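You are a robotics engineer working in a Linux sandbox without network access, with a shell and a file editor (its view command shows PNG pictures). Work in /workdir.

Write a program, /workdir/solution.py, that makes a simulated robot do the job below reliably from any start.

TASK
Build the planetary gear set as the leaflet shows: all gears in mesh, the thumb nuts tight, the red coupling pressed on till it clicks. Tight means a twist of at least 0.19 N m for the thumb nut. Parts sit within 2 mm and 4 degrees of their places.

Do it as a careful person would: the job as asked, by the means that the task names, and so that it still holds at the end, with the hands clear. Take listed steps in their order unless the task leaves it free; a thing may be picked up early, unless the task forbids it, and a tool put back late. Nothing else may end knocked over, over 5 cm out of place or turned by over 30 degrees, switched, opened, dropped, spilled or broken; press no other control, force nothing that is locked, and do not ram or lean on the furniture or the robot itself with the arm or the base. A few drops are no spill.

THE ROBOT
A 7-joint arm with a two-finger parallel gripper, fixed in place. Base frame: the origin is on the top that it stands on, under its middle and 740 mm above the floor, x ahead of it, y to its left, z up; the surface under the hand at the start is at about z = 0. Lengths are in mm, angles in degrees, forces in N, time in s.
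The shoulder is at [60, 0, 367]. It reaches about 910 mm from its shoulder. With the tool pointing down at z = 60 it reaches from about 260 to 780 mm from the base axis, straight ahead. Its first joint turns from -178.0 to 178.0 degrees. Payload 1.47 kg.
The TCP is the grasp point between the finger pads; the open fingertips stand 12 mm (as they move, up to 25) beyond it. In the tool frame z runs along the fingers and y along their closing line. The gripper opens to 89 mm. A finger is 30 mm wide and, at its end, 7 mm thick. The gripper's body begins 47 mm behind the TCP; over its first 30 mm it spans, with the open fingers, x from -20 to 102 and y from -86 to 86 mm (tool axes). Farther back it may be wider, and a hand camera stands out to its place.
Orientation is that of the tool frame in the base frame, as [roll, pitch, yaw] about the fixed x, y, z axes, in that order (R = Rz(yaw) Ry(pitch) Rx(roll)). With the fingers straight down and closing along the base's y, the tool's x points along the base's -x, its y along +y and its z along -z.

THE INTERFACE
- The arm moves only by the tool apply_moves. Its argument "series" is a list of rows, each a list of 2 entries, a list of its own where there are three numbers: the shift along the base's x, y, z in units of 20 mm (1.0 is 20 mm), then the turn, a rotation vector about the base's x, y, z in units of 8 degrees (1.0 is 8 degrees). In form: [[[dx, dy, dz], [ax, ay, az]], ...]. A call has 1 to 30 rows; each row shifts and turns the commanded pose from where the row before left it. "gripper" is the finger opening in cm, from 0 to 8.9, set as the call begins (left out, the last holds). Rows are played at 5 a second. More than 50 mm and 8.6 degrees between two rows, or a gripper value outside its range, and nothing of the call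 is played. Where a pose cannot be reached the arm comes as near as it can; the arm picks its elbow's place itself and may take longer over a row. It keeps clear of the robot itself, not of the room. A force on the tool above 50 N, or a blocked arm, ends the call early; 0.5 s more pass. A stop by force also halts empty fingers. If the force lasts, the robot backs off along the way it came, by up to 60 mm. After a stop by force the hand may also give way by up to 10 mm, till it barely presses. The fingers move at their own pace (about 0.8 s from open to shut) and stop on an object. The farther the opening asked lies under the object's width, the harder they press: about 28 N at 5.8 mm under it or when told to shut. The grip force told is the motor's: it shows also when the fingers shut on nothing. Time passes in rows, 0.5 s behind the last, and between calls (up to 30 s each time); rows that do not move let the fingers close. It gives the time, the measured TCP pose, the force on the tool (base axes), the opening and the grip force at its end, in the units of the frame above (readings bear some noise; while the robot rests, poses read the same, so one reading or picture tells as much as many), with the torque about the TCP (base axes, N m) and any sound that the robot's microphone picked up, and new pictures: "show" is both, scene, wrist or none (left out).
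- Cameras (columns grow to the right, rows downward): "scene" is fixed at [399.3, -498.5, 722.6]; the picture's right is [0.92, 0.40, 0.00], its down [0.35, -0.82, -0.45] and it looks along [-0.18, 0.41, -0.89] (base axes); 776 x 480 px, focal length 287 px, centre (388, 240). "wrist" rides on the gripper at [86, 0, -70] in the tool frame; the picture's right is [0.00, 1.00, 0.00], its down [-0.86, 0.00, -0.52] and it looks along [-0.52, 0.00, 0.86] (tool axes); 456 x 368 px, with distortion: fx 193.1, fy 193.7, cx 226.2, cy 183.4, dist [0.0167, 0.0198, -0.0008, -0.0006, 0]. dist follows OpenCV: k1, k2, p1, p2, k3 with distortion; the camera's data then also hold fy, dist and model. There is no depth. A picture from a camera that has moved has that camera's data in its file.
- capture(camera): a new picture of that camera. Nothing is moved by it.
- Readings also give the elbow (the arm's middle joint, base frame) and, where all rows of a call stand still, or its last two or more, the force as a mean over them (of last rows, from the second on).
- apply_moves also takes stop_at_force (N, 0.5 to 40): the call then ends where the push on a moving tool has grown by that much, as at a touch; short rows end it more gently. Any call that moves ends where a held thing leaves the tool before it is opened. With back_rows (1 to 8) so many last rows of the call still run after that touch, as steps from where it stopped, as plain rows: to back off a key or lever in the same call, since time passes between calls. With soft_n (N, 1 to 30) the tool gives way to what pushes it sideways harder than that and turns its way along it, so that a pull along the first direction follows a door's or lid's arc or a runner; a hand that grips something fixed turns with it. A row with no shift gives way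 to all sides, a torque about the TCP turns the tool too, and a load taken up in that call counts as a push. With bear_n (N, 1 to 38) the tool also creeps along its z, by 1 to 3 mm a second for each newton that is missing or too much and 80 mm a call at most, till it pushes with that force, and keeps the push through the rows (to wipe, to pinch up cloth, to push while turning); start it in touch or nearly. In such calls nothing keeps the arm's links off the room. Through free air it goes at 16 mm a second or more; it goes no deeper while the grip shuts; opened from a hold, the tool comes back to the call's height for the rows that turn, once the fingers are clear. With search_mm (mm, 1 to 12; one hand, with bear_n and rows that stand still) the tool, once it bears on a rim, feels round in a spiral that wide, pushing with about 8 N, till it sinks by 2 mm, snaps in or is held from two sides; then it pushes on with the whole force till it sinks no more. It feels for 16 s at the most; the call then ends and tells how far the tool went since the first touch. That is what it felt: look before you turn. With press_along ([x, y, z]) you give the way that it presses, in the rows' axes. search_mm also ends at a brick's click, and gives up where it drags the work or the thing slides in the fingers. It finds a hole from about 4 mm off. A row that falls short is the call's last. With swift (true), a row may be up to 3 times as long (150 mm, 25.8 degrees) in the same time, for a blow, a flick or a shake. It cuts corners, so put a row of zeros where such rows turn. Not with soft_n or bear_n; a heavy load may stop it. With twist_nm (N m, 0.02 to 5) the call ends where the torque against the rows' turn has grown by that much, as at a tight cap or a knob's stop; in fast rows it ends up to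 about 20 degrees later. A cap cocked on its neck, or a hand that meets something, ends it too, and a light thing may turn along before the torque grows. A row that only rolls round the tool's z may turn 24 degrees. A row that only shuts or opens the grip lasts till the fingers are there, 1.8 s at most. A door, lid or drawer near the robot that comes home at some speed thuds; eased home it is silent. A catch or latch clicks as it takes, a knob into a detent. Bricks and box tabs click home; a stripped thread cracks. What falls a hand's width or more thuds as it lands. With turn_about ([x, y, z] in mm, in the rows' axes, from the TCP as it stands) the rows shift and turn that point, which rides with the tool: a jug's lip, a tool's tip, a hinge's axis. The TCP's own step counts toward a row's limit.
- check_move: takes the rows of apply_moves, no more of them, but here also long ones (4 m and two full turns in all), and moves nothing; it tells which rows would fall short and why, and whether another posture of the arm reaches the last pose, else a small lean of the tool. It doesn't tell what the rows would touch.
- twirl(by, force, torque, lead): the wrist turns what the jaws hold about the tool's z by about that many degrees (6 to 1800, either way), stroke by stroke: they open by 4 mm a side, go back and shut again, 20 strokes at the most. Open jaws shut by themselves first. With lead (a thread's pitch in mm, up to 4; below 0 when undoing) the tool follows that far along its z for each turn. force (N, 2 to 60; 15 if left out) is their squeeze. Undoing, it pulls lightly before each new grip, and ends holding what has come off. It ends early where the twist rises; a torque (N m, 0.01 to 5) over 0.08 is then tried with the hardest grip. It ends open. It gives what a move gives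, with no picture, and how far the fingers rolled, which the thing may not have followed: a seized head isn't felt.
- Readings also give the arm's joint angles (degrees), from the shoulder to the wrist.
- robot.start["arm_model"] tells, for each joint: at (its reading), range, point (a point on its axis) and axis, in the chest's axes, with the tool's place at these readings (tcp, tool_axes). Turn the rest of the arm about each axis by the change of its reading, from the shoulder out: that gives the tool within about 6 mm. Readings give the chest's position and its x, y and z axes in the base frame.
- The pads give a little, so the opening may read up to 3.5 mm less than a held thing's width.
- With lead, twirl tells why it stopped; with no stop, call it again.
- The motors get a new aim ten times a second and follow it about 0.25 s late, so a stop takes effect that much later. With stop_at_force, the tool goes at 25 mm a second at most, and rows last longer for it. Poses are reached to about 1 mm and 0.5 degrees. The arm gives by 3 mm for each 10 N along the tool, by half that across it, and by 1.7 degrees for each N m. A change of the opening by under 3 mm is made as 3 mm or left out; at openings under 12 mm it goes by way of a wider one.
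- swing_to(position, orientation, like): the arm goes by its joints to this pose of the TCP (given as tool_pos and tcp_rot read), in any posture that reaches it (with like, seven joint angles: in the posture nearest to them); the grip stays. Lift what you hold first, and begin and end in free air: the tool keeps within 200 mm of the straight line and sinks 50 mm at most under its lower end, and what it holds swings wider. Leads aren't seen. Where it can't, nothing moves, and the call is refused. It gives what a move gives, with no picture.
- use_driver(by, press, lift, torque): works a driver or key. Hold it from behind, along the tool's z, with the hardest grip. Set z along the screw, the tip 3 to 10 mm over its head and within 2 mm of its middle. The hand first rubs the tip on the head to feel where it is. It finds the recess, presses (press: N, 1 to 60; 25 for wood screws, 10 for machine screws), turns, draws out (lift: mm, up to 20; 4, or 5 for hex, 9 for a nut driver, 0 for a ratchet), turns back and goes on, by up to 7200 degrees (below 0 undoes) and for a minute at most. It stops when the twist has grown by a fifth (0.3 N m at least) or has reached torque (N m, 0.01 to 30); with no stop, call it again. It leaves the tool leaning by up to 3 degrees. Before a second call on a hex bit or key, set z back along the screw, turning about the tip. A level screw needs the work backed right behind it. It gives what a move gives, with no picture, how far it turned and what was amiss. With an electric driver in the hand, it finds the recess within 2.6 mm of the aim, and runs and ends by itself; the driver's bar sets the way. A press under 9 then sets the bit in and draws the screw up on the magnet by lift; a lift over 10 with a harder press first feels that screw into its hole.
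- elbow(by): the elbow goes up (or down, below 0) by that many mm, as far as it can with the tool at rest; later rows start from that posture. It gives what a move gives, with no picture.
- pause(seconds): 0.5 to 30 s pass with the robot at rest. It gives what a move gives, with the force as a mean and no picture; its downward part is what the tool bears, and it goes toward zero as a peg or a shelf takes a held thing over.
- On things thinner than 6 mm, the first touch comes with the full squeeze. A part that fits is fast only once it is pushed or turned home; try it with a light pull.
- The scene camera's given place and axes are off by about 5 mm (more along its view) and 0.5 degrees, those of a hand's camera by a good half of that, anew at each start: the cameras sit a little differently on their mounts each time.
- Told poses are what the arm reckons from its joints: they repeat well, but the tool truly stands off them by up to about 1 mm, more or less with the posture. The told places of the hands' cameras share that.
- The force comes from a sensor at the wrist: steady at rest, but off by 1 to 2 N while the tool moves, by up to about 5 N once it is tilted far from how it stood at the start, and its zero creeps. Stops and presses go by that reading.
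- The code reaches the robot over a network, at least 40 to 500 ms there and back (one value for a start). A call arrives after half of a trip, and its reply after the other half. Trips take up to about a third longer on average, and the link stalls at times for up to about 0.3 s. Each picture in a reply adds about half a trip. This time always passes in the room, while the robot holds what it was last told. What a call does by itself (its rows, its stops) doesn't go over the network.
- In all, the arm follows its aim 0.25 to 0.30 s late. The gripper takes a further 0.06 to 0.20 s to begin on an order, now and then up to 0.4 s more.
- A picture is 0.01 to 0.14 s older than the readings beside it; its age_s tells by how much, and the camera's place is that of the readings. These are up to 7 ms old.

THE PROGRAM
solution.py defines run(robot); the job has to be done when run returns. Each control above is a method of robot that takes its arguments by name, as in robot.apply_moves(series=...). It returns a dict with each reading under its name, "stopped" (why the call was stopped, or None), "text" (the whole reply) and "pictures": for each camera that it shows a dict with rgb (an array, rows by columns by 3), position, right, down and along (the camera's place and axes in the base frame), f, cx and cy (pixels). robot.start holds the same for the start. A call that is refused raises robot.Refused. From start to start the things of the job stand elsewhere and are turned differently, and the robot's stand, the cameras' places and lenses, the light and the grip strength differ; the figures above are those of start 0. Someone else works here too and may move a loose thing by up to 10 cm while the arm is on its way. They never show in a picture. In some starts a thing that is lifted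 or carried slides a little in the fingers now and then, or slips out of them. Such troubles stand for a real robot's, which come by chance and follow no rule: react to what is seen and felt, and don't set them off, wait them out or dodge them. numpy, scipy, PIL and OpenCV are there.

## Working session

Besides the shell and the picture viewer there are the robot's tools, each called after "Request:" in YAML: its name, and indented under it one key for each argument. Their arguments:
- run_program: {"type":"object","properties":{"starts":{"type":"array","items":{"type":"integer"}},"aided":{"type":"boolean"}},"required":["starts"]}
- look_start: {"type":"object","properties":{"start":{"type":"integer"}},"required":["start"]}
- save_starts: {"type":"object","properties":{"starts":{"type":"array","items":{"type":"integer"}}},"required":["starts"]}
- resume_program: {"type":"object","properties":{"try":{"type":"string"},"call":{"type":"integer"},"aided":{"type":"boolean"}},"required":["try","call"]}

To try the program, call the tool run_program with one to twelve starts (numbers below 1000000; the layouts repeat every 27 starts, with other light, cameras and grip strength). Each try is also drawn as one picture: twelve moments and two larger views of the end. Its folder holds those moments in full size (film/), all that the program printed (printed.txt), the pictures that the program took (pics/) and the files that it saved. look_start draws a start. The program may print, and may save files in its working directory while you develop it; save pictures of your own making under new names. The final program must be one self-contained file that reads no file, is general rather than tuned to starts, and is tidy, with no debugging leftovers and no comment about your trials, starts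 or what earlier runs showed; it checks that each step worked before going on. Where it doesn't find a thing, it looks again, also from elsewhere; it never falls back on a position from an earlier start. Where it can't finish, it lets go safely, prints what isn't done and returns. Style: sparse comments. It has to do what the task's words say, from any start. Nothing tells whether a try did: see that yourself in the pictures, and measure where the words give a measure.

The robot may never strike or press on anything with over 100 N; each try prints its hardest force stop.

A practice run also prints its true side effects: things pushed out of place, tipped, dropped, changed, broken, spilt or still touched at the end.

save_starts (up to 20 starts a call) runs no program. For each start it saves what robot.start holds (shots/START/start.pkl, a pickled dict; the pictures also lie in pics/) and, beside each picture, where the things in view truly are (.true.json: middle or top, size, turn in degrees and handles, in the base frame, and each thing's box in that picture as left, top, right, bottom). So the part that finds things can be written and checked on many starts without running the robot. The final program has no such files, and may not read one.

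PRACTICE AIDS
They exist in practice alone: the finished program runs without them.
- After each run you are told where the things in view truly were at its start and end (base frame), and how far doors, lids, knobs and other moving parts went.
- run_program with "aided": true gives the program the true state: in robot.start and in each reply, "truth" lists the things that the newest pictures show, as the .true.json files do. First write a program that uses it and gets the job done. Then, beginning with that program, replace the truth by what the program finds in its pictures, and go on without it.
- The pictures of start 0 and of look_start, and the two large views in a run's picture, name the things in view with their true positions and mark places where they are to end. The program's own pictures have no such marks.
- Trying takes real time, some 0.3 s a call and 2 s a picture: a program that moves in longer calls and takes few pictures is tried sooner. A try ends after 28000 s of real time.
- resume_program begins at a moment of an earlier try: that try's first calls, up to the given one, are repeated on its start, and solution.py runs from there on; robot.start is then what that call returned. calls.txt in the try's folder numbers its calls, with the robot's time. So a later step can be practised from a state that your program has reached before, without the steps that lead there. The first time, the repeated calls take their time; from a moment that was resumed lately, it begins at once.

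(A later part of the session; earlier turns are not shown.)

```bash
cd /workdir && cat src/a_geom.py src/b_vision.py
```

```text
"""Builds the planetary gear set in the leaflet's order. Units: mm, degrees, N."""
from dataclasses import dataclass, field
from functools import cache, cached_property
from itertools import product

import cv2
import numpy as np
from scipy.spatial.transform import Rotation

RANDOM = np.random.default_rng(0)
EYE3 = np.eye(3)
UP = EYE3[2]


class Trouble(Exception):
    """A step did not work out."""


class Slip(Trouble):
    """A part has left the fingers."""


# ---------------------------------------------------------------- geometry

def turn(vector):
    return Rotation.from_rotvec(np.radians(vector)).as_matrix()


def turn_between(a, b):
    return np.degrees(Rotation.from_matrix(b @ a.T).as_rotvec())


def spin(angle):
    return turn([0, 0, angle])


def wrap(angle, period=360.0):
    return (angle + period / 2) % period - period / 2


def bearing(v):
    return float(np.degrees(np.arctan2(v[1], v[0])))


def polar(radius, angle, z=0.0):
    a = np.radians(angle)
    return np.stack(np.broadcast_arrays(radius * np.cos(a), radius * np.sin(a), z), -1)


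def unit(v):
    return v / (np.linalg.norm(v, axis=-1, keepdims=True) + 1e-12)


def level_gap(a, b):
    return np.linalg.norm((np.asarray(a) - b)[..., :2], axis=-1)


def ramp(x, zero, one):
    return np.clip((x - zero) / (one - zero), 0, 1).astype(np.float32)


def grid(*axes):
    return np.stack(np.meshgrid(*axes, indexing="ij"), -1).reshape(-1, len(axes)).astype(float)


def disc(radius, step):
    ticks = np.arange(-(radius // step), radius // step + 1) * step
    points = grid(ticks, ticks, [0])
    return points[np.linalg.norm(points, axis=1) <= radius + 1e-6]


def tilting(axis):
    """The shortest turn from upright to an axis."""
    return spin(bearing(axis)) @ turn([0, np.degrees(np.arccos(np.clip(axis[2], -1, 1))), 0]) @ spin(-bearing(axis))


def spread(rows, count):
    return rows[np.linspace(0, len(rows) - 1, count).astype(int)]


@dataclass
class Pose:
    p: np.ndarray
    R: np.ndarray = field(default_factory=lambda: EYE3)

    def __call__(self, points):
        return np.asarray(points, float) @ self.R.T + self.p

    def __matmul__(self, other):
        return Pose(self(other.p), self.R @ other.R)

    def inverse(self):
        return Pose(-self.p @ self.R, self.R.T)

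    def moved(self, shift=0.0, rotation=(0, 0, 0)):
        return Pose(self.p + shift, turn(rotation) @ self.R)

    @property
    def axis(self):
        return self.R[:, 2]

    @property
    def yaw(self):
        return bearing(self.R[:, 1]) - 90

    @property
    def lean(self):
        return float(np.degrees(np.arccos(np.clip(self.R[2, 2], -1, 1))))


# ---------------------------------------------------------------- the parts

STEEL, DARK, GOLD, BRONZE, RED, BLUE, BENCH = range(7)
FLOOR_Z, SEAT_Z, POST_Z, STUD_Z = 14.0, 21.5, 47.0, 65.0
PIN_SPOTS = polar(33.75, np.array([90.0, 210.0, 330.0]))
POST_SPOTS = polar(36.0, np.array([30.0, 150.0, 270.0]))
TEETH = {"ring": 42, "planet": 15, "sun": 12}


def circle(radius, z, at=(0, 0, 0)):
    """Edge samples: rows of point and tangent."""
    angles = np.linspace(0, 360, int(np.clip(radius * 3, 20, 72)), endpoint=False)
    return np.hstack([polar(radius, angles, z) + at, polar(1.0, angles + 90)])


def flanks(count, z, profile):
    """Edge samples on tooth flanks; the profile lists radius and half width."""
    profile = np.array(profile, float)
    one = np.c_[(profile[1:] + profile[:-1]) / 2, np.full(len(profile) - 1, z),
                unit(np.diff(profile, axis=0)), np.zeros(len(profile) - 1)]
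    tooth = np.vstack([one, one * [1, -1, 1, 1, -1, 1]]).reshape(-1, 3)
    return np.vstack([(tooth @ spin(360 * k / count).T).reshape(-1, 6) for k in range(count)])


def rectangle(x, y, z, corner):
    """Edge samples on a rectangle, from its half sizes."""
    sides = [np.array([[a, along, z, 0, 1, 0] for along in np.linspace(corner - b, b - corner, b // 5)])
             for a, b in ((x, y), (y, x)) * 2]
    return np.vstack([(side.reshape(-1, 3) @ spin(90 * k).T).reshape(-1, 6) for k, side in enumerate(sides)])


class Shape:
    """Upright cylinders (x, y, radius, bottom, top, bore, colour, smooth), sharp edges,
    edges that show only from below, and other shapes that stand in front."""

    def __init__(self, solids, edges, under=(), screens=()):
        self.solids = np.array(solids, float).reshape(-1, 8)
        self.edges, self.under, self.screens = np.vstack(edges), under, screens
        self.radius = float((np.hypot(*self.solids[:, :2].T) + self.solids[:, 2]).max())
        self.height = float(self.solids[:, 4].max())

    def plus(self, other, pose):
        solids = other.solids.copy()
        solids[:, :2] = pose(solids[:, :3] * [1, 1, 0])[:, :2]
        solids[:, 3:5] += pose.p[2]
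        edges = np.hstack([pose(other.edges[:, :3]), other.edges[:, 3:] @ pose.R.T])
        return Shape(np.vstack([self.solids, solids]), [self.edges, edges])

    def behind(self, other, pose):
        """This shape, partly hidden by another whose own edges do not count."""
        return Shape(self.solids, [self.edges], self.under, [*self.screens, (other, pose)])

    def cast(self, eye, rays):
        """First hit of each ray: how far along it, which solid, and the normal there."""
        x, y, radius, bottom, top, bore = self.solids.T[:6, :, None]
        ox, oy = eye[0] - x, eye[1] - y
        dx, dy, dz = rays.T
        dz = np.where(abs(dz) < 1e-9, 1e-9, dz)
        a, b = dx * dx + dy * dy + 1e-12, ox * dx + oy * dy

        def crossing(r):
            square_root = np.sqrt(np.maximum(b * b - a * (ox * ox + oy * oy - r * r), 0))
            return (-b - square_root) / a, (-b + square_root) / a

        (near, far), (bore_near, bore_far) = crossing(radius), crossing(bore)
        low, high = (bottom - eye[2]) / dz, (top - eye[2]) / dz
        cap = np.minimum(low, high)
        enter, leave = np.maximum(near, cap), np.minimum(far, np.maximum(low, high))
        inside = (bore_near < enter) & (enter < bore_far)
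        enter = np.where(inside, bore_far, enter)
        enter = np.where(enter < leave, enter, np.inf)
        which, each = enter.argmin(0), np.arange(len(rays))
        depth = enter[which, each]
        t = np.where(np.isfinite(depth), depth, 0)
        normal = unit(np.c_[ox[which, 0] + t * dx, oy[which, 0] + t * dy, 0 * t])
        on_cap = depth == cap[which, each]
        normal[on_cap] = -np.sign(dz[on_cap, None]) * UP
        normal[inside[which, each]] = 0
        return depth, which, normal

    def outline(self, eye):
        """The edges and flank contours that an eye (in the shape's frame) sees."""
        rows = [self.edges] + [edges for edges in self.under if eye[2] < edges[0, 2]]
        for x, y, radius, bottom, top, _, _, smooth in self.solids:
            away = eye[:2] - (x, y)
            if smooth and np.hypot(*away) > 1.5 * radius:
                half = np.degrees(np.arccos(radius / np.hypot(*away)))
                steep = np.hypot(*away) / np.linalg.norm([*away, eye[2] - top])
                heights = np.linspace(bottom, top, int((top - bottom) * steep / 1.5) + 2)[1:-1]
                for side in (-half, half):
                    points = polar(radius, bearing(away) + side, heights) + (x, y, 0)
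                    rows.append(np.hstack([points, np.tile(UP, (len(points), 1))]))
        rows = np.vstack(rows)
        rays = rows[:, :3] - eye
        depths = [self.cast(eye, rays)[0]]
        depths += [other.cast(pose.inverse()(eye), rays @ pose.R)[0] for other, pose in self.screens]
        return rows[np.min(depths, 0) > 1 - 0.8 / np.linalg.norm(rays, axis=1)]

    @cached_property
    def skin(self):
        """Points spread over the surface."""
        points = [self.edges[:, :3]]
        for x, y, radius, bottom, top, bore in self.solids[:, :6]:
            inner = bore if bore > 20 else 0
            rounds = [(radius, z) for z in np.linspace(bottom, top, int((top - bottom) / 4) + 2)]
            rounds += [(r, z) for r in np.arange(inner, radius, 6) for z in (bottom, top)]
            points += [polar(r, np.linspace(0, 360, int(np.clip(r * 3, 1, 90)), endpoint=False), z) + (x, y, 0)
                       for r, z in rounds]
        return np.vstack(points)


def turned(steps, bore=0.0, edges=(), under=(), bevel=0.0):
    """A round part from its steps (radius, bottom, top, colour, smooth); its foot may have a bevel."""
    rims = [circle(r, max(z, bevel)) for r, bottom, top, _, smooth in steps if smooth for z in (bottom, top)]
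    return Shape([(0, 0, r, bottom, top, bore, colour, smooth)
                  for r, bottom, top, colour, smooth in steps], rims + list(edges), under)


PLANET_TOOTH = [(16.2, 1.9), (18.6, 1.6), (21, 0.5)]
SUN_TOOTH = [(12.4, 1.9), (14.8, 1.7), (17.2, 0.5)]
SHAPES = {
    "ring": turned([(64.8, 0, 14, DARK, 1)], 55.5, [flanks(42, 14, [(51, 3.0), (55, 0.9)])]),
    "bush": turned([(8.9, 0, 7.5, BRONZE, 1), (12, 7.5, 14.4, BRONZE, 1)], 6, [circle(4.6, 13.5)], [circle(4.6, 0)]),
    "pin": turned([(4.6, 0, 9, STEEL, 0), (10, 9, 16.2, STEEL, 1), (6, 16.2, 48, STEEL, 1),
                   (4.4, 48, 50, STEEL, 0)], 0, [circle(4.2, 50)]),
    "planet": turned([(17.5, 0, 14, STEEL, 0), (11, 14, 24.6, STEEL, 1)], 7,
                     [circle(6, 23.8), flanks(15, 14, PLANET_TOOTH)], [circle(6, 0), flanks(15, 0, PLANET_TOOTH)]),
    "sun": turned([(4.5, 0, 10, STEEL, 0), (14.5, 10, 24, DARK, 0), (6, 24, 67.5, STEEL, 1),
                   (4.6, 67.5, 69, STEEL, 0)], 0, [flanks(12, 24, SUN_TOOTH)], [flanks(12, 10, SUN_TOOTH)]),
    "cover": turned([(45.6, 0, 6, BLUE, 1), (15, 6, 17.6, BLUE, 1)], 7,
                    [circle(6.1, 16.8)] + [circle(6.4, 6, at) for at in PIN_SPOTS]
                    + [circle(3.5, 6, at) for at in POST_SPOTS]),
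    "nut": turned([(7, 0, 13, GOLD, 1), (12.4, 13, 23.4, GOLD, 1)], 4, [circle(2.6, 22.5)], [circle(2.8, 0)]),
    "coupling": turned([(14, 0, 19.8, RED, 1), (7, 19.8, 25.5, RED, 0)], bevel=1),
    "carrier": Shape(
        [(0, 0, 72, 0, FLOOR_Z, 0, DARK, 0), (0, 0, 70, FLOOR_Z, SEAT_Z, 57, DARK, 0),
         (0, 0, 70, SEAT_Z, 25.5, 66.5, DARK, 0)]
        + [(*at[:2], 7.9, FLOOR_Z, POST_Z, 0, DARK, 1) for at in POST_SPOTS]
        + [(*at[:2], 3, POST_Z, STUD_Z, 0, STEEL, 0) for at in POST_SPOTS],
        [rectangle(72, 72, FLOOR_Z, 14), circle(9.05, FLOOR_Z), circle(57, SEAT_Z)]
        + [circle(4.87, FLOOR_Z, at) for at in PIN_SPOTS]
        + [circle(7.7, POST_Z, at) for at in POST_SPOTS]),
    "rack": Shape([(x, 0, 19.5, 0, 14, 0, STEEL, 0) for x in range(-75, 76, 15)], [rectangle(95, 20, 14, 1)]),
}
COUNTS = {"ring": 1, "bush": 1, "pin": 3, "planet": 3, "sun": 1, "cover": 1, "nut": 3, "coupling": 1}
# The turn after which a part looks the same.
PERIODS = {"ring": 360 / 42, "planet": 24.0, "sun": 30.0, "cover": 120.0, "carrier": 360.0}
# How a part can rest on the bench: the lean of its axis and the height of its foot's middle.
RESTS = {"ring": [(0, 0)], "cover": [(0, 0)], "bush": [(0, 0), (180, 15), (90, 12), (70, 8.5)],
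         "pin": [(0, 0), (97, 11.5)], "planet": [(0, 0), (180, 25), (90, 21), (130, 24)],
         "sun": [(0, 0), (0, 5), (104, 22.3)], "nut": [(0, 0), (180, 24), (90, 12.5), (68, 6.5)],
         "coupling": [(0, 0), (180, 26), (90, 14)]}


@dataclass(eq=False)
class Thing:
    kind: str
    pose: Pose
    score: float = 0.0
    stray: bool = False

    @property
    def shape(self):
        return SHAPES[self.kind]

    @property
    def middle(self):
        return self.pose([0, 0, min(self.shape.height / 2, 25)])

    @property
    def upright(self):
        return self.pose.lean < 30

    @property
    def lying(self):
        return 30 <= self.pose.lean < 160

    @property
    def skin(self):
        return self.pose(self.shape.skin)

    def gaps(self, points):
        """The distances of points from the cylinder around the part."""
        local, half = self.pose.inverse()(points), self.shape.height / 2
        beside = np.hypot(*local[:, :2].T) - np.hypot(*self.shape.skin[:, :2].T).max()
        return np.hypot(np.maximum(beside, 0), np.maximum(abs(local[:, 2] - half) - half, 0))

    def settled(self):
        """The part after it has tipped over its lowest point into the nearest rest."""
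        lean, foot = min(RESTS[self.kind], key=lambda rest: abs(rest[0] - self.pose.lean))
        pivot = self.skin[self.skin[:, 2].argmin()]
        tipping = turn(polar(lean - self.pose.lean, bearing(self.pose.axis) + 90))
        pose = Pose(pivot, tipping) @ self.pose.moved(-pivot)
        return Thing(self.kind, Pose(pose.p * (1, 1, 0) + UP * foot, pose.R), 1.2)


# ---------------------------------------------------------------- vision

def tip_reach(opening):
    """How far the fingertips stand beyond the TCP."""
    return float(np.sqrt(55.0 ** 2 - (opening / 2 - 9) ** 2) - 30)


def finger_boxes(opening, pad=0.0):
    """Corners of the fingers and their knuckles, in the tool frame."""
    y, z = opening / 2, tip_reach(opening)
    boxes = []
    for side in (-1, 1):
        for slices in ([(15, y, y + 7, z), (16, y, y + 13, z - 42)],
                       [(16, y, y + 20, z - 40), (20, y, y + 25, z - 52), (20, y + 10, 88, -50)]):
            boxes.append(np.array([[sx * (half + pad), side * edge, height + pad]
                                   for half, inner, outer, height in slices for sx in (-1, 1)
                                   for edge in (inner - pad, outer + pad)]))
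    return boxes


class View:
    """A picture with its camera; tool and opening are given for the hand's camera."""

    def __init__(self, picture, mount=None, tool=None, opening=None):
        self.rgb = np.asarray(picture["rgb"])
        u, _, vt = np.linalg.svd(np.array([picture[k] for k in ("right", "down", "along")], float).T)
        self.told = Pose(np.array(picture["position"], float), u @ vt)
        self.focal = np.array([picture["f"], picture.get("fy", picture["f"])])
        self.centre = np.array([picture["cx"], picture["cy"]])
        self.dist = np.array(picture.get("dist", np.zeros(5)), float)
        self.tool, self.opening = tool, opening
        self.remount(np.zeros(6) if mount is None else mount)

    def remount(self, mount):
        self.camera = self.told @ Pose(mount[:3], turn(mount[3:]))
        self.eye = self.camera.p

    def pixel(self, points):
        q = (points - self.eye) @ self.camera.R
        depth = np.maximum(q[..., 2], 1e-3)
        x, y = np.clip(q[..., 0] / depth, -3, 3), np.clip(q[..., 1] / depth, -3, 3)
        k1, k2, p1, p2, k3 = self.dist
        r = x * x + y * y
        gain = 1 + r * (k1 + r * (k2 + r * k3))
        bent = np.stack([x * gain + 2 * p1 * x * y + p2 * (r + 2 * x * x),
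                         y * gain + 2 * p2 * x * y + p1 * (r + 2 * y * y)], -1)
        return bent * self.focal + self.centre

    @staticmethod
    def sample(image, pixels):
        flat = pixels.reshape(-1, 2).astype(np.float32)
        padded = np.vstack([flat, np.zeros((1024 - len(flat) % 1024, 2), np.float32)])
< truncated lines 359-545 >
... view in views:
        distance = np.linalg.norm(centre - view.eye)
        sight = (centre - view.eye) / distance
        if sight[2] > -0.4 or view.sample(view.clear, view.pixel(centre)) < 0.5:
            continue
        right = unit(np.cross(sight, [0.01, 0.02, 1]))
        points = centre + grid(ticks, ticks) @ np.array([right, np.cross(sight, right)])
        depth, which, normal = shape.cast(local(view.eye), (points - view.eye) @ pose.R)
        hit = np.isfinite(depth)
        grown = cv2.dilate(hit.reshape(45, 45).astype(np.uint8), band)
        around = (cv2.dilate(grown, band) > grown).ravel()
        colour = shape.solids[which, 6].astype(int)
        rise = (normal @ pose.R.T)[:, 2]
        # Steep steel faces mirror the bench.
        solid = hit & normal.any(1) & ((rise > 0.5) | (colour != STEEL))
        if not solid.any():
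            continue
        slide = (view.pixel(centre + shifts) - view.pixel(centre))[:, None]

        def share(image, chosen):
            pixels = view.pixel(points[chosen]) + slide
            seen = view.sample(view.clear, pixels).sum(1)
            return view.sample(image, pixels).sum(1) / np.maximum(seen, 1), seen / chosen.sum()

        inside, area = 0.0, 0.0
        for k in np.unique(which[solid]):
            chosen = solid & (which == k)
            value, seen = share(view.colours[int(shape.solids[k, 6])], chosen)
            inside, area = inside + value * seen * chosen.sum() ** 0.5, area + seen * chosen.sum() ** 0.5
        outside, seen = share(view.colours[np.bincount(colour[solid]).argmax()], around)
        weight = seen ** 3 / distance ** 2
        total += weight * (inside / np.maximum(area, 1e-6) - outside * (1 + (20 < pose.lean < 160)))
        weights += weight
    return total / (weights + 0.15 / 300 ** 2)


def bench_share(views, points, colour=BENCH):
    """In what share of the views that show them the points have this colour behind them."""
    shown, seen = np.zeros(len(points)), np.zeros(len(points))
    for view in views:
        pixels = view.pixel(points)
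        weight = (np.maximum(view.eye[2] - points[:, 2], 0) / np.linalg.norm(view.eye - points, axis=1)) ** 3
        shown += weight * view.sample(view.colours[colour], pixels)
        seen += weight * view.sample(view.clear, pixels)
    return shown / (seen + 1e-3), seen


def best_fit(views, kind, spot, lean, foot):
    """The place and heading near a spot at which a part's colours fit best."""
    shape, shifts = SHAPES[kind], disc(21 if lean % 180 else 9, 3)
    poses = [Pose(UP * foot, spin(heading) @ turn([0, lean, 0]))
             for heading in (np.arange(0, 360, 20) if lean % 180 else [0])]
    poses = [pose.moved((spot - Thing(kind, pose).middle) * (1, 1, 0)) for pose in poses]
    scores = np.array([colour_scores(views, shape, pose, shifts) for pose in poses])
    i, j = np.unravel_index(scores.argmax(), scores.shape)
    pose, shifts = poses[i].moved(shifts[j]), disc(3, 1)
    scores = colour_scores(views, shape, pose, shifts)
    return Thing(kind, pose.moved(shifts[scores.argmax()]), float(scores.max()))


def plan_peaks(views, colour, z, radius, centre, half, bore):
    """Spots where a disc of this colour at this height stands out from its surroundings."""
    step = 3.0 if radius < 30 else 5.0
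    ticks = np.arange(-half, half, step)
    points = grid(ticks + centre[0], ticks + centre[1], [z])
    share, _ = bench_share(views, points, colour)
    reach = np.arange(-((radius + 16) // step), (radius + 16) // step + 1) * step
    r = np.hypot(*np.meshgrid(reach, reach))
    inner = (r <= radius) & (r >= bore)
    outer = ((r > radius + 6) & (r < radius + 16)) | (r < bore - 6)
    response = cv2.filter2D(share.reshape(len(ticks), -1), -1, inner / inner.sum() - outer / outer.sum())
    peaks = np.flatnonzero((response == cv2.dilate(response, np.ones((9, 9), np.uint8))) & (response > 0.12))
    return points[peaks[np.argsort(-response.ravel()[peaks])]] * (1, 1, 0)


def detect(views, kind, centre, plausible):
    """Rated candidates for a kind of part on the bench, in each way that it can rest."""
    solids = SHAPES[kind].solids
    _, _, radius, _, top, bore, colour, _ = solids[solids[:, 2].argmax()]
    spots = [spot for spot in plan_peaks(views, int(colour), top, radius, centre, 520, bore * (bore > 20))
             if plausible(spot, radius)][:8 + 4 * COUNTS[kind]]
    found = []
    for lean, foot in RESTS[kind]:
        fits = [best_fit(nearest(views, spot), kind, spot, lean, foot) for spot in spots]
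        fits = sorted((fit for fit in fits if fit.score > 0.3), key=lambda fit: -fit.score)
        found += [appraise(nearest(views, fit.middle), fit, 2.5) for fit in fits[:COUNTS[kind] + 3]]
    return found


def nearest(views, point):
    showing = [view for view in views if view.sample(view.clear, view.pixel(point)) > 0.5]
    return sorted(showing, key=lambda view: np.linalg.norm(view.eye - point))[:4]


def spun(pose, angles):
    return [pose @ Pose(np.zeros(3), spin(angle)) for angle in angles]


def appraise(views, thing, reach):
    """Draws a resting part onto its edges and rates it by both its edges and its colours."""
    if not views:
        return Thing(thing.kind, thing.pose)
    shape, period, middle = thing.shape, PERIODS.get(thing.kind), thing.middle
    poses = spun(thing.pose, np.arange(0, period, min(period / 8, 4)) if period else [0])
    if thing.lying:
        poses = [Pose(middle, spin(a)) @ pose.moved(-middle) for pose in poses[::2] for a in (-10, -5, 0, 5, 10)]
    pose = edge_search(views, shape, poses, disc(reach, max(reach / 6, 0.75)))
    pose = edge_fit(views, shape, pose, freedom(1.5, 1.5, yaw=3 if thing.lying or period else 0),
                    (2, 1.5, 1.5), thing.pose.inverse()(middle))
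    score = edge_scores(views, shape, pose) + colour_scores(views, shape, pose, np.zeros((1, 3)))
    return Thing(thing.kind, pose, float(score[0]))


def hold_fits(view, held):
    """Two guesses at a held part's pose in the tool frame: near the last one, and slid or swivelled."""
    tool, shape, pose = view.tool, held.shape, view.tool @ held.pose
    axes = spin(bearing(tool.R[:, 1]) + 90)
    pivot = held.pose.inverse()([0, 0, 18])
    shifts = lambda along, z: grid(np.arange(-along, along + 0.5), [-1, 0, 1], z) @ axes.T

    def swivelled(poses, angles, axis):
        centre = pose(pivot)
        return [Pose(centre, turn(tool.R[:, axis] * angle)) @ each.moved(-centre) for each in poses for angle in angles]

    if held.kind == "ring":
        # The pads settle between its teeth, and its far side droops.
        free = freedom(1, 0.5, 0.4, 1.5, 1.5, 1, axes)
        drooping = swivelled(spun(pose, np.arange(-4.2, 4.3, 1.05)), (-3, -1.5, 0, 1.5, 3), 0)
        pose = edge_search([view], shape, drooping, shifts(4, [0]))
    else:
        pivot = UP * np.clip(pivot[2], 0, shape.height)
        free = freedom(0.7, 0.6, 0.5, 0.5, 1.5, 2 * (held.kind in PERIODS), axes)
        free = free if pose.lean < 20 else free[:5]
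    slid = edge_search([view], shape, swivelled([pose], range(-24, 25, 4), 1), shifts(1, np.arange(-14, 2)))
    return [tool.inverse() @ edge_fit([view], shape, start, free * (1, 1, gain, 1, 1, 1), pivot=pivot)
            for start, gain in ((pose, 1), (slid, 3))]


# How many guesses are kept, how much the edges are blurred and how far the guesses are then varied.
HUNT_ROUNDS = [(4000, 2.5, 2.5), (2000, 2.5, 2), (1000, 2, 1.6), (600, 1.6, 1.3), (300, 1.3, 1), (150, 1, 0.7), (100, 1, 0)]


def strange_edges(view, known):
    """The edges that the known things do not explain, as vectors of twice their normal's angle."""
    gx, gy = (cv2.Sobel(view.tones, -1, k, 1 - k) / 8 for k in (1, 0))
    doubled = np.dstack([(gx * gx - gy * gy).sum(2), (2 * gx * gy).sum(2)])
    weight = cv2.erode(view.clear, np.ones((3, 3)))
    for thing in known:
        _, pixels, normals = view.edges(among(thing, known), thing.pose)
        ends = pixels[:, None] + normals[:, None, ::-1] * [[2.5, -2.5], [-2.5, 2.5]]
        cv2.polylines(weight, (16 * ends).round().astype(np.int32), False, 0.3, 2, shift=4)
    return doubled * (weight / (np.linalg.norm(doubled, axis=2) + 0.025 ** 2))[..., None]


def among(thing, known):
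    """A thing's shape, partly hidden by its neighbours."""
    shape = thing.shape
    for other in known:
        if other is not thing and level_gap(other.middle, thing.middle) < 130:
            shape = shape.behind(other.shape, thing.pose.inverse() @ other.pose)
    return shape


class Hunt:
    """Finds a part that has come to rest anyhow near a spot, by sifting and varying random poses."""

    def __init__(self, views, kind, spot, known):
        self.views, self.kind, self.spot = views, kind, spot * (1, 1, 0)
        self.known = [thing for thing in known if level_gap(thing.middle, spot) < 260]
        self.edges = [strange_edges(view, self.known) for view in views]
        shape = SHAPES[kind]
        self.middle = UP * shape.height / 2
        self.core = spread(shape.skin, 41) - self.middle
        colour = int(shape.solids[shape.solids[:, 2].argmax(), 6])
        self.colours = [view.colours[colour] if colour > DARK else view.clear - view.colours[BENCH] for view in views]
        eyes = self.middle + polar(180, np.arange(0, 181, 10))[:, [1, 2, 0]]
        self.outlines = np.array([spread(shape.outline(eye), 41) for eye in eyes]) - [*self.middle, 0, 0, 0]
        eye, ticks = self.spot + UP * 1e4, np.arange(-200, 200, 2.0)
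        rays = grid(ticks, ticks, [-1e4])
        depths = [thing.shape.cast(thing.pose.inverse()(eye), rays @ thing.pose.R)[0] for thing in self.known]
        relief = 1e4 * (1 - np.min(depths + [np.ones(len(rays))], 0)).reshape(len(ticks), -1)
        self.relief = cv2.erode(relief.astype(np.float32), np.ones((3, 3)))

    @staticmethod
    def frames(axes, toward):
        across = unit(toward - (toward * axes).sum(1, keepdims=True) * axes)
        return np.stack([across, np.cross(axes, across), axes], 1)

    def sunk(self, middles, axes):
        """How deep these poses lie in the bench or the known things."""
        points = self.core @ self.frames(axes, UP) + middles[:, None]
        return (View.sample(self.relief, (points - self.spot)[..., 1::-1] / 2 + 100) - points[..., 2]).max(1)

    def rate(self, middles, axes, fields):
        scores = np.zeros(len(middles))
        for view, doubled, colour in zip(self.views, fields, self.colours):
            toward = unit(view.eye - middles)
            frames = self.frames(axes, toward)
            angles = np.degrees(np.arccos(np.clip((toward * axes).sum(1), -1, 1)))
            rows = self.outlines[np.rint(angles / 10).astype(int)]
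            points = rows[..., :3] @ frames + middles[:, None]
            pixels = view.pixel(points)
            x, y = np.moveaxis(view.pixel(points + 0.1 * rows[..., 3:] @ frames) - pixels, -1, 0)
            a, b = np.moveaxis(view.sample(doubled, pixels), -1, 0)
            scores += ((a * (y * y - x * x) - 2 * b * x * y) / (x * x + y * y + 1e-9)).mean(1)
            scores += 0.3 * view.sample(colour, view.pixel(self.core[::4] @ frames + middles[:, None])).mean(1)
        sunk = self.sunk(middles, axes)
        faults = 0.15 * (ramp(sunk, 2, 8) + ramp(sunk, -16, -26)) + self.ruled_out(middles, axes)
        return scores / len(self.views) - faults

    def ruled_out(self, middles, axes):
        """Poses inside a known part of the same kind, and those of a wide part upside down."""
        taken = [thing.gaps(middles) == 0 for thing in self.known if thing.kind == self.kind]
        return np.any(taken + [(axes[:, 2] < 0) & (self.kind in ("ring", "cover"))], 0)

    def guesses(self):
        count = 160000
        middles = self.spot + polar(110 * RANDOM.random(count) ** 0.75, 360 * RANDOM.random(count))
        axes = unit(RANDOM.normal(size=(count, 3)) + 1.5 * UP * (self.kind in ("ring", "cover")))
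        middles[:, 2] += self.sunk(middles, axes) + np.maximum(RANDOM.uniform(-20, 15, count), 0)
        middles, axes = middles[:, None], axes[:, None]
        for keep, blur, step in HUNT_ROUNDS:
            fields = [cv2.GaussianBlur(edges, (0, 0), blur) * (1 + blur ** 2) ** 0.5 for edges in self.edges]
            fields = [each / np.maximum(np.linalg.norm(each, axis=2, keepdims=True), 1) for each in fields]
            chunks = zip(*(np.array_split(each.reshape(-1, 3), 40) for each in (middles, axes)))
            scores = np.hstack([self.rate(*chunk, fields) for chunk in chunks]).reshape(len(middles), -1)
            best = np.argsort(-scores.max(1))[:keep]
            middles, axes = (each[best, scores[best].argmax(1), None] for each in (middles, axes))
            noise = step * RANDOM.normal(size=(2, keep, min(24000 // keep, 60), 3))
            noise[:, :, :2] = 0
            middles, axes = middles + noise[0], unit(axes + noise[1] / np.linalg.norm(self.core, axis=1).max())
            axes[:, 1::6] *= -1
        return middles[:, 0], axes[:, 0]

    def refine(self, middle, axis):
        pose = Pose(middle, tilting(axis)) @ Pose(-self.middle)
        shape, period = among(Thing(self.kind, pose), self.known), PERIODS.get(self.kind)
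        turns = np.arange(0, period, min(period / 8, 4)) if period else [0]
        pose = edge_search(self.views, shape, spun(pose, turns), grid(*[(-1, 0, 1)] * 3))
        pose = edge_fit(self.views, shape, pose, freedom(1, 1, 1, 3, 3, 2 * bool(period), pose.R),
                        (2, 1.5, 1.5), self.middle)
        thing = Thing(self.kind, pose, stray=True)
        whole = sum(len(view.edges(thing.shape, pose)[0]) for view in self.views)
        scores = edge_scores(self.views, among(thing, self.known), pose, least=25 + 0.6 * whole)
        thing.score = float((scores - self.ruled_out(pose([self.middle]), pose.axis[None]))[0])
        return thing

    def best(self):
        distinct = []
        for middle, axis in zip(*self.guesses()):
            if all(np.linalg.norm(middle - other) > 4 or axis @ way < 0.94 for other, way in distinct):
                distinct.append((middle, axis))
        return max((self.refine(*guess) for guess in distinct[:10]), key=lambda thing: thing.score)


def carrier_spot(view):
    """The likeliest place of a large dark thing with bench around it, and its rating."""
    ticks, reach = np.arange(-800, 800, 8.0), np.arange(-128, 129, 8.0)
    points, r = grid(ticks, ticks, [10]), np.hypot(*np.meshgrid(reach, reach))
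    pixels = view.pixel(points)

    def share(colour, zone, least):
        mean = lambda image: cv2.filter2D(view.sample(image, pixels).reshape(len(ticks), -1), -1, zone / zone.sum())
        return (mean(view.colours[colour]) / np.maximum(mean(view.clear), least)).ravel()

    scores = share(DARK, r < 68, 0.7) * share(BENCH, (r > 100) & (r < 128), 0.6)
    scores *= abs(np.hypot(*points[:, :2].T) - 540) < 240
    return float(scores.max()), points[scores.argmax()] * (1, 1, 0)
```

```bash
cd /workdir && sed -n 48,250p src/b_vision.py
```

```text
                         y * gain + 2 * p2 * x * y + p1 * (r + 2 * y * y)], -1)
        return bent * self.focal + self.centre

    @staticmethod
    def sample(image, pixels):
        flat = pixels.reshape(-1, 2).astype(np.float32)
        padded = np.vstack([flat, np.zeros((1024 - len(flat) % 1024, 2), np.float32)])
        out = cv2.remap(image, padded.reshape(-1, 1024, 2), None, cv2.INTER_LINEAR)
        return out.reshape(len(padded), -1)[:len(flat)].reshape(pixels.shape[:-1] + image.shape[2:])

    @cached_property
    def clear(self):
        """1 where the hand is not in the picture."""
        mask = np.zeros(self.rgb.shape[:2], np.uint8)
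        mask[3:-3, 3:-3] = 1
        if self.tool is not None:
            body = grid([21], [-60, 0, 60], [-47, -62])
            for box in finger_boxes(self.opening, 0.8) + [body]:
                hull = cv2.convexHull(self.pixel(self.tool(box)).round().astype(np.int32))
                cv2.fillConvexPoly(mask, hull, 0)
            mask[int(self.pixel(self.tool([20, 0, -47]))[1]) - 10:] = 0
        return mask.astype(np.float32)

    @cached_property
    def tones(self):
        return cv2.GaussianBlur(np.sqrt(self.rgb.astype(np.float32) / 255), (0, 0), 0.6)

    @cached_property
    def colours(self):
        """How much each pixel looks like each material, judged against the bench's own colour."""
        r, g, b = cv2.split(cv2.GaussianBlur(self.rgb.astype(np.float32), (0, 0), 0.7) + 4)
        light, red, warm = np.log((r + g + b) / 3), np.log(r / g), np.log((r + g) / 2 / b)
        lit = (light > np.log(55)) & (self.clear > 0)
        # The bench is the warmest of the picture's large even areas.
        counts, bins = np.histogram(warm[lit & (abs(red - 0.08) < 0.15)], 80, (-0.15, 0.65))
        counts = np.convolve(counts, np.ones(7), "same")
        peaks = [k for k in range(80) if counts[k] == counts[max(k - 5, 0):k + 6].max()
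                 and counts[k] >= 0.2 * counts.max()]
        bench = lit & (abs(warm - bins[peaks[-1]]) < 0.06)
        if bench.sum() < 200:
            return np.zeros((7,) + light.shape, np.float32)
        weight = bench.astype(np.float32)

        def beside(image):
            blur = lambda a: cv2.blur(cv2.blur(a, (31, 31)), (31, 31))
            return image - (blur(image * weight) + 0.02 * np.median(image[bench])) / (blur(weight) + 0.02)

        light, red, warm = beside(light), beside(red), beside(warm)
        blue = ramp(warm, -0.5, -0.75)
        vivid = ramp(warm, 0.12, 0.3)
        is_red = ramp(red, 0.55, 0.8)
        orange = ramp(red / np.maximum(warm, 0.1), 0.27, 0.42)
        dull = (1 - blue) * (1 - is_red) * (1 - vivid)
        grey = np.maximum(ramp(warm, -0.05, -0.13), ramp(light, -0.7, -1.0))
        glare = ramp(light, 0.25, 0.45)
        return np.stack([
            dull * np.maximum(grey, glare), dull * grey * ramp(light, -0.05, -0.35),
            np.maximum(vivid * (1 - orange) * (1 - is_red), 0.7 * glare),
            np.maximum(vivid * orange * (1 - is_red), 0.7 * glare), is_red, blue,
            dull * (1 - np.maximum(grey, glare))]) * self.clear

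    def hide(self, points):
        """Leaves a convex thing out of the picture."""
        local = self.camera.inverse()(points)
        points = points[np.hypot(*local[:, :2].T) < 1.8 * local[:, 2]]
        if len(points):
            colours = self.colours
            cv2.fillConvexPoly(self.clear, cv2.convexHull(self.pixel(points).round().astype(np.int32)), 0)
            colours *= self.clear

    def edges(self, shape, pose):
        """The shape's visible edge points, with their pixels and normals in the picture."""
        rows = shape.outline(pose.inverse()(self.eye))
        points = pose(rows[:, :3])
        pixels = self.pixel(points)
        along = unit(self.pixel(points + 0.1 * rows[:, 3:] @ pose.R.T) - pixels)
        seen = self.sample(self.clear, pixels) > 0.99
        return points[seen], pixels[seen], along[seen][:, ::-1] * (1, -1)

    def sharpness(self, pixels, normals):
        """Contrast across an edge less the contrast along it, from 0 to 1."""
        step = lambda d: np.linalg.norm(
            self.sample(self.tones, pixels + d) - self.sample(self.tones, pixels - d), axis=-1)
        contrast = np.maximum(step(0.8 * normals) - step(0.8 * normals[..., ::-1] * (1, -1)), 0)
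        return contrast / (contrast + 0.05)

    def snap(self, pixels, normals, span):
        """Offsets along the normals to the nearest strong edges, and how far to trust them."""
        steps = np.arange(-span - 0.75, span + 0.76, 0.25)
        tones = self.sample(self.tones, pixels[:, None] + steps[:, None] * normals[:, None])
        slope, steps = np.linalg.norm(tones[:, 4:] - tones[:, :-4], axis=2), steps[2:-2]
        before, middle, after = slope[:, :-2], slope[:, 1:-1], slope[:, 2:]
        peaks = middle * ((middle >= before) & (middle > after))
        best = (peaks * np.exp(-0.7 * (steps[1:-1] / span) ** 2)).argmax(1)
        a, b, c, peak = (m[np.arange(len(best)), best] for m in (before, middle, after, peaks))
        fine = np.clip((a - c) / np.minimum(a - 2 * b + c, -1e-9) / 8, -0.25, 0.25)
        return steps[1:-1][best] + fine, peak ** 2 / (peak ** 2 + 0.04 ** 2)


def edge_scores(views, shape, pose, shifts=np.zeros((1, 3)), least=25):
    total, count = np.zeros(len(shifts)), 0
    for view in views:
        points, _, normals = view.edges(shape, pose)
        pixels = view.pixel(points + shifts[:, None])
        total += (view.sharpness(pixels, normals) * view.sample(view.clear, pixels)).sum(1)
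        count += len(points)
    return total / max(count, least)


def edge_search(views, shape, poses, shifts):
    scores = np.array([edge_scores(views, shape, pose, shifts) for pose in poses])
    i, j = np.unravel_index(scores.argmax(), scores.shape)
    return poses[i].moved(shifts[j])


def robust_step(slopes, offsets, trust, span, prior):
    """One weighted Gauss-Newton step for unknowns that are scaled to unit uncertainty."""
    step = np.zeros(len(prior))
    for _ in range(4):
        weight = trust / (1 + ((offsets - slopes @ step) / (span / 3)) ** 2)
        step = np.linalg.solve((slopes.T * weight) @ slopes + np.eye(len(prior)),
                               (slopes.T * weight) @ offsets - prior)
    return step


def edge_fit(views, shape, pose, freedom, spans=(3, 2, 1.5, 1.5), pivot=(0, 0, 0)):
    """Draws a shape onto its edges. Freedom lists the likely shifts and turns, in rows of six."""
    freedom = np.array(freedom, float)
    lift = Pose(np.array(pivot, float))
    total = np.zeros(len(freedom))
    for span in spans:
        slopes, offsets, trust = [], [], []
        for view in views:
            points, pixels, normals = view.edges(shape, pose)
            arms = points - pose(lift.p)
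            slopes.append(np.array([
                ((view.pixel(points + 0.01 * (f[:3] + np.cross(np.radians(f[3:]), arms))) - pixels)
                 * normals).sum(1) * 100 for f in freedom]).T)
            offset, weight = view.snap(pixels, normals, span)
            offsets.append(offset)
            trust.append(weight)
        step = robust_step(np.vstack(slopes), np.hstack(offsets), np.hstack(trust), span, total)
        total += step
        change = step @ freedom
        pose = (pose @ lift).moved(change[:3], change[3:]) @ lift.inverse()
    return pose


def freedom(x=0.0, y=0.0, z=0.0, roll=0.0, pitch=0.0, yaw=0.0, axes=EYE3):
    rows = np.diag([x, y, z, roll, pitch, yaw])
    return (rows[rows.any(1)].reshape(-1, 3) @ axes.T).reshape(-1, 6)


def fit_mount(views, pose):
    """Finds how the hand's camera really sits, from pictures of the bare carrier."""
    shape = SHAPES["carrier"]
    scale = np.array([3, 3, 3, 0.4, 0.4, 0.4, 20, 20, 20])
    placed = lambda v: pose.moved([v[6], v[7], 0], [0, 0, v[8]])
    total = np.zeros(9)
    for span in (30, 4, 3, 2, 1.5, 1.5):
        slopes, offsets, trust = [], [], []
        for view in views:
            view.remount((total * scale)[:6])
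            points, pixels, normals = view.edges(shape, placed(total * scale))
            points = placed(total * scale).inverse()(points)
            if total.any():
                offset, weight = view.snap(pixels, normals, span)
            else:
                alone = edge_search([view], shape, [pose], disc(18, 1.5))
                alone = edge_fit([view], shape, alone, freedom(3, 3, 3, yaw=3))
                offset, weight = ((view.pixel(alone(points)) - pixels) * normals).sum(1), np.ones(len(points))
            columns = []
            for nudged in (total + 0.01 * np.eye(9)) * scale:
                view.remount(nudged[:6])
                columns.append(((view.pixel(placed(nudged)(points)) - pixels) * normals).sum(1) * 100)
            slopes.append(np.array(columns).T)
            offsets.append(offset)
            trust.append(weight)
        total += robust_step(np.vstack(slopes), np.hstack(offsets), np.hstack(trust), span, total)
    for view in views:
        view.remount((total * scale)[:6])
    return edge_scores(views, shape, placed(total * scale))[0], (total * scale)[:6], placed(total * scale)


def colour_scores(views, shape, pose, shifts):
    """How well each solid shows its colour, and how little of it there is all around."""
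    centre = pose([0, 0, shape.height / 2])
    half = np.hypot(shape.radius, shape.height / 2) + 9
    ticks = np.linspace(-half, half, 45)
    band = np.ones((2 * int(round(2.5 / (ticks[1] - ticks[0]))) + 1,) * 2, np.uint8)
    band = band if band.size > 1 else np.ones((3, 3), np.uint8)
    local = pose.inverse()
    total, weights = np.zeros(len(shifts)), np.zeros(len(shifts))
    for view in views:
        distance = np.linalg.norm(centre - view.eye)
        sight = (centre - view.eye) / distance
        if sight[2] > -0.4 or view.sample(view.clear, view.pixel(centre)) < 0.5:
            continue
        right = unit(np.cross(sight, [0.01, 0.02, 1]))
        points = centre + grid(ticks, ticks) @ np.array([right, np.cross(sight, right)])
        depth, which, normal = shape.cast(local(view.eye), (points - view.eye) @ pose.R)
        hit = np.isfinite(depth)
        grown = cv2.dilate(hit.reshape(45, 45).astype(np.uint8), band)
```

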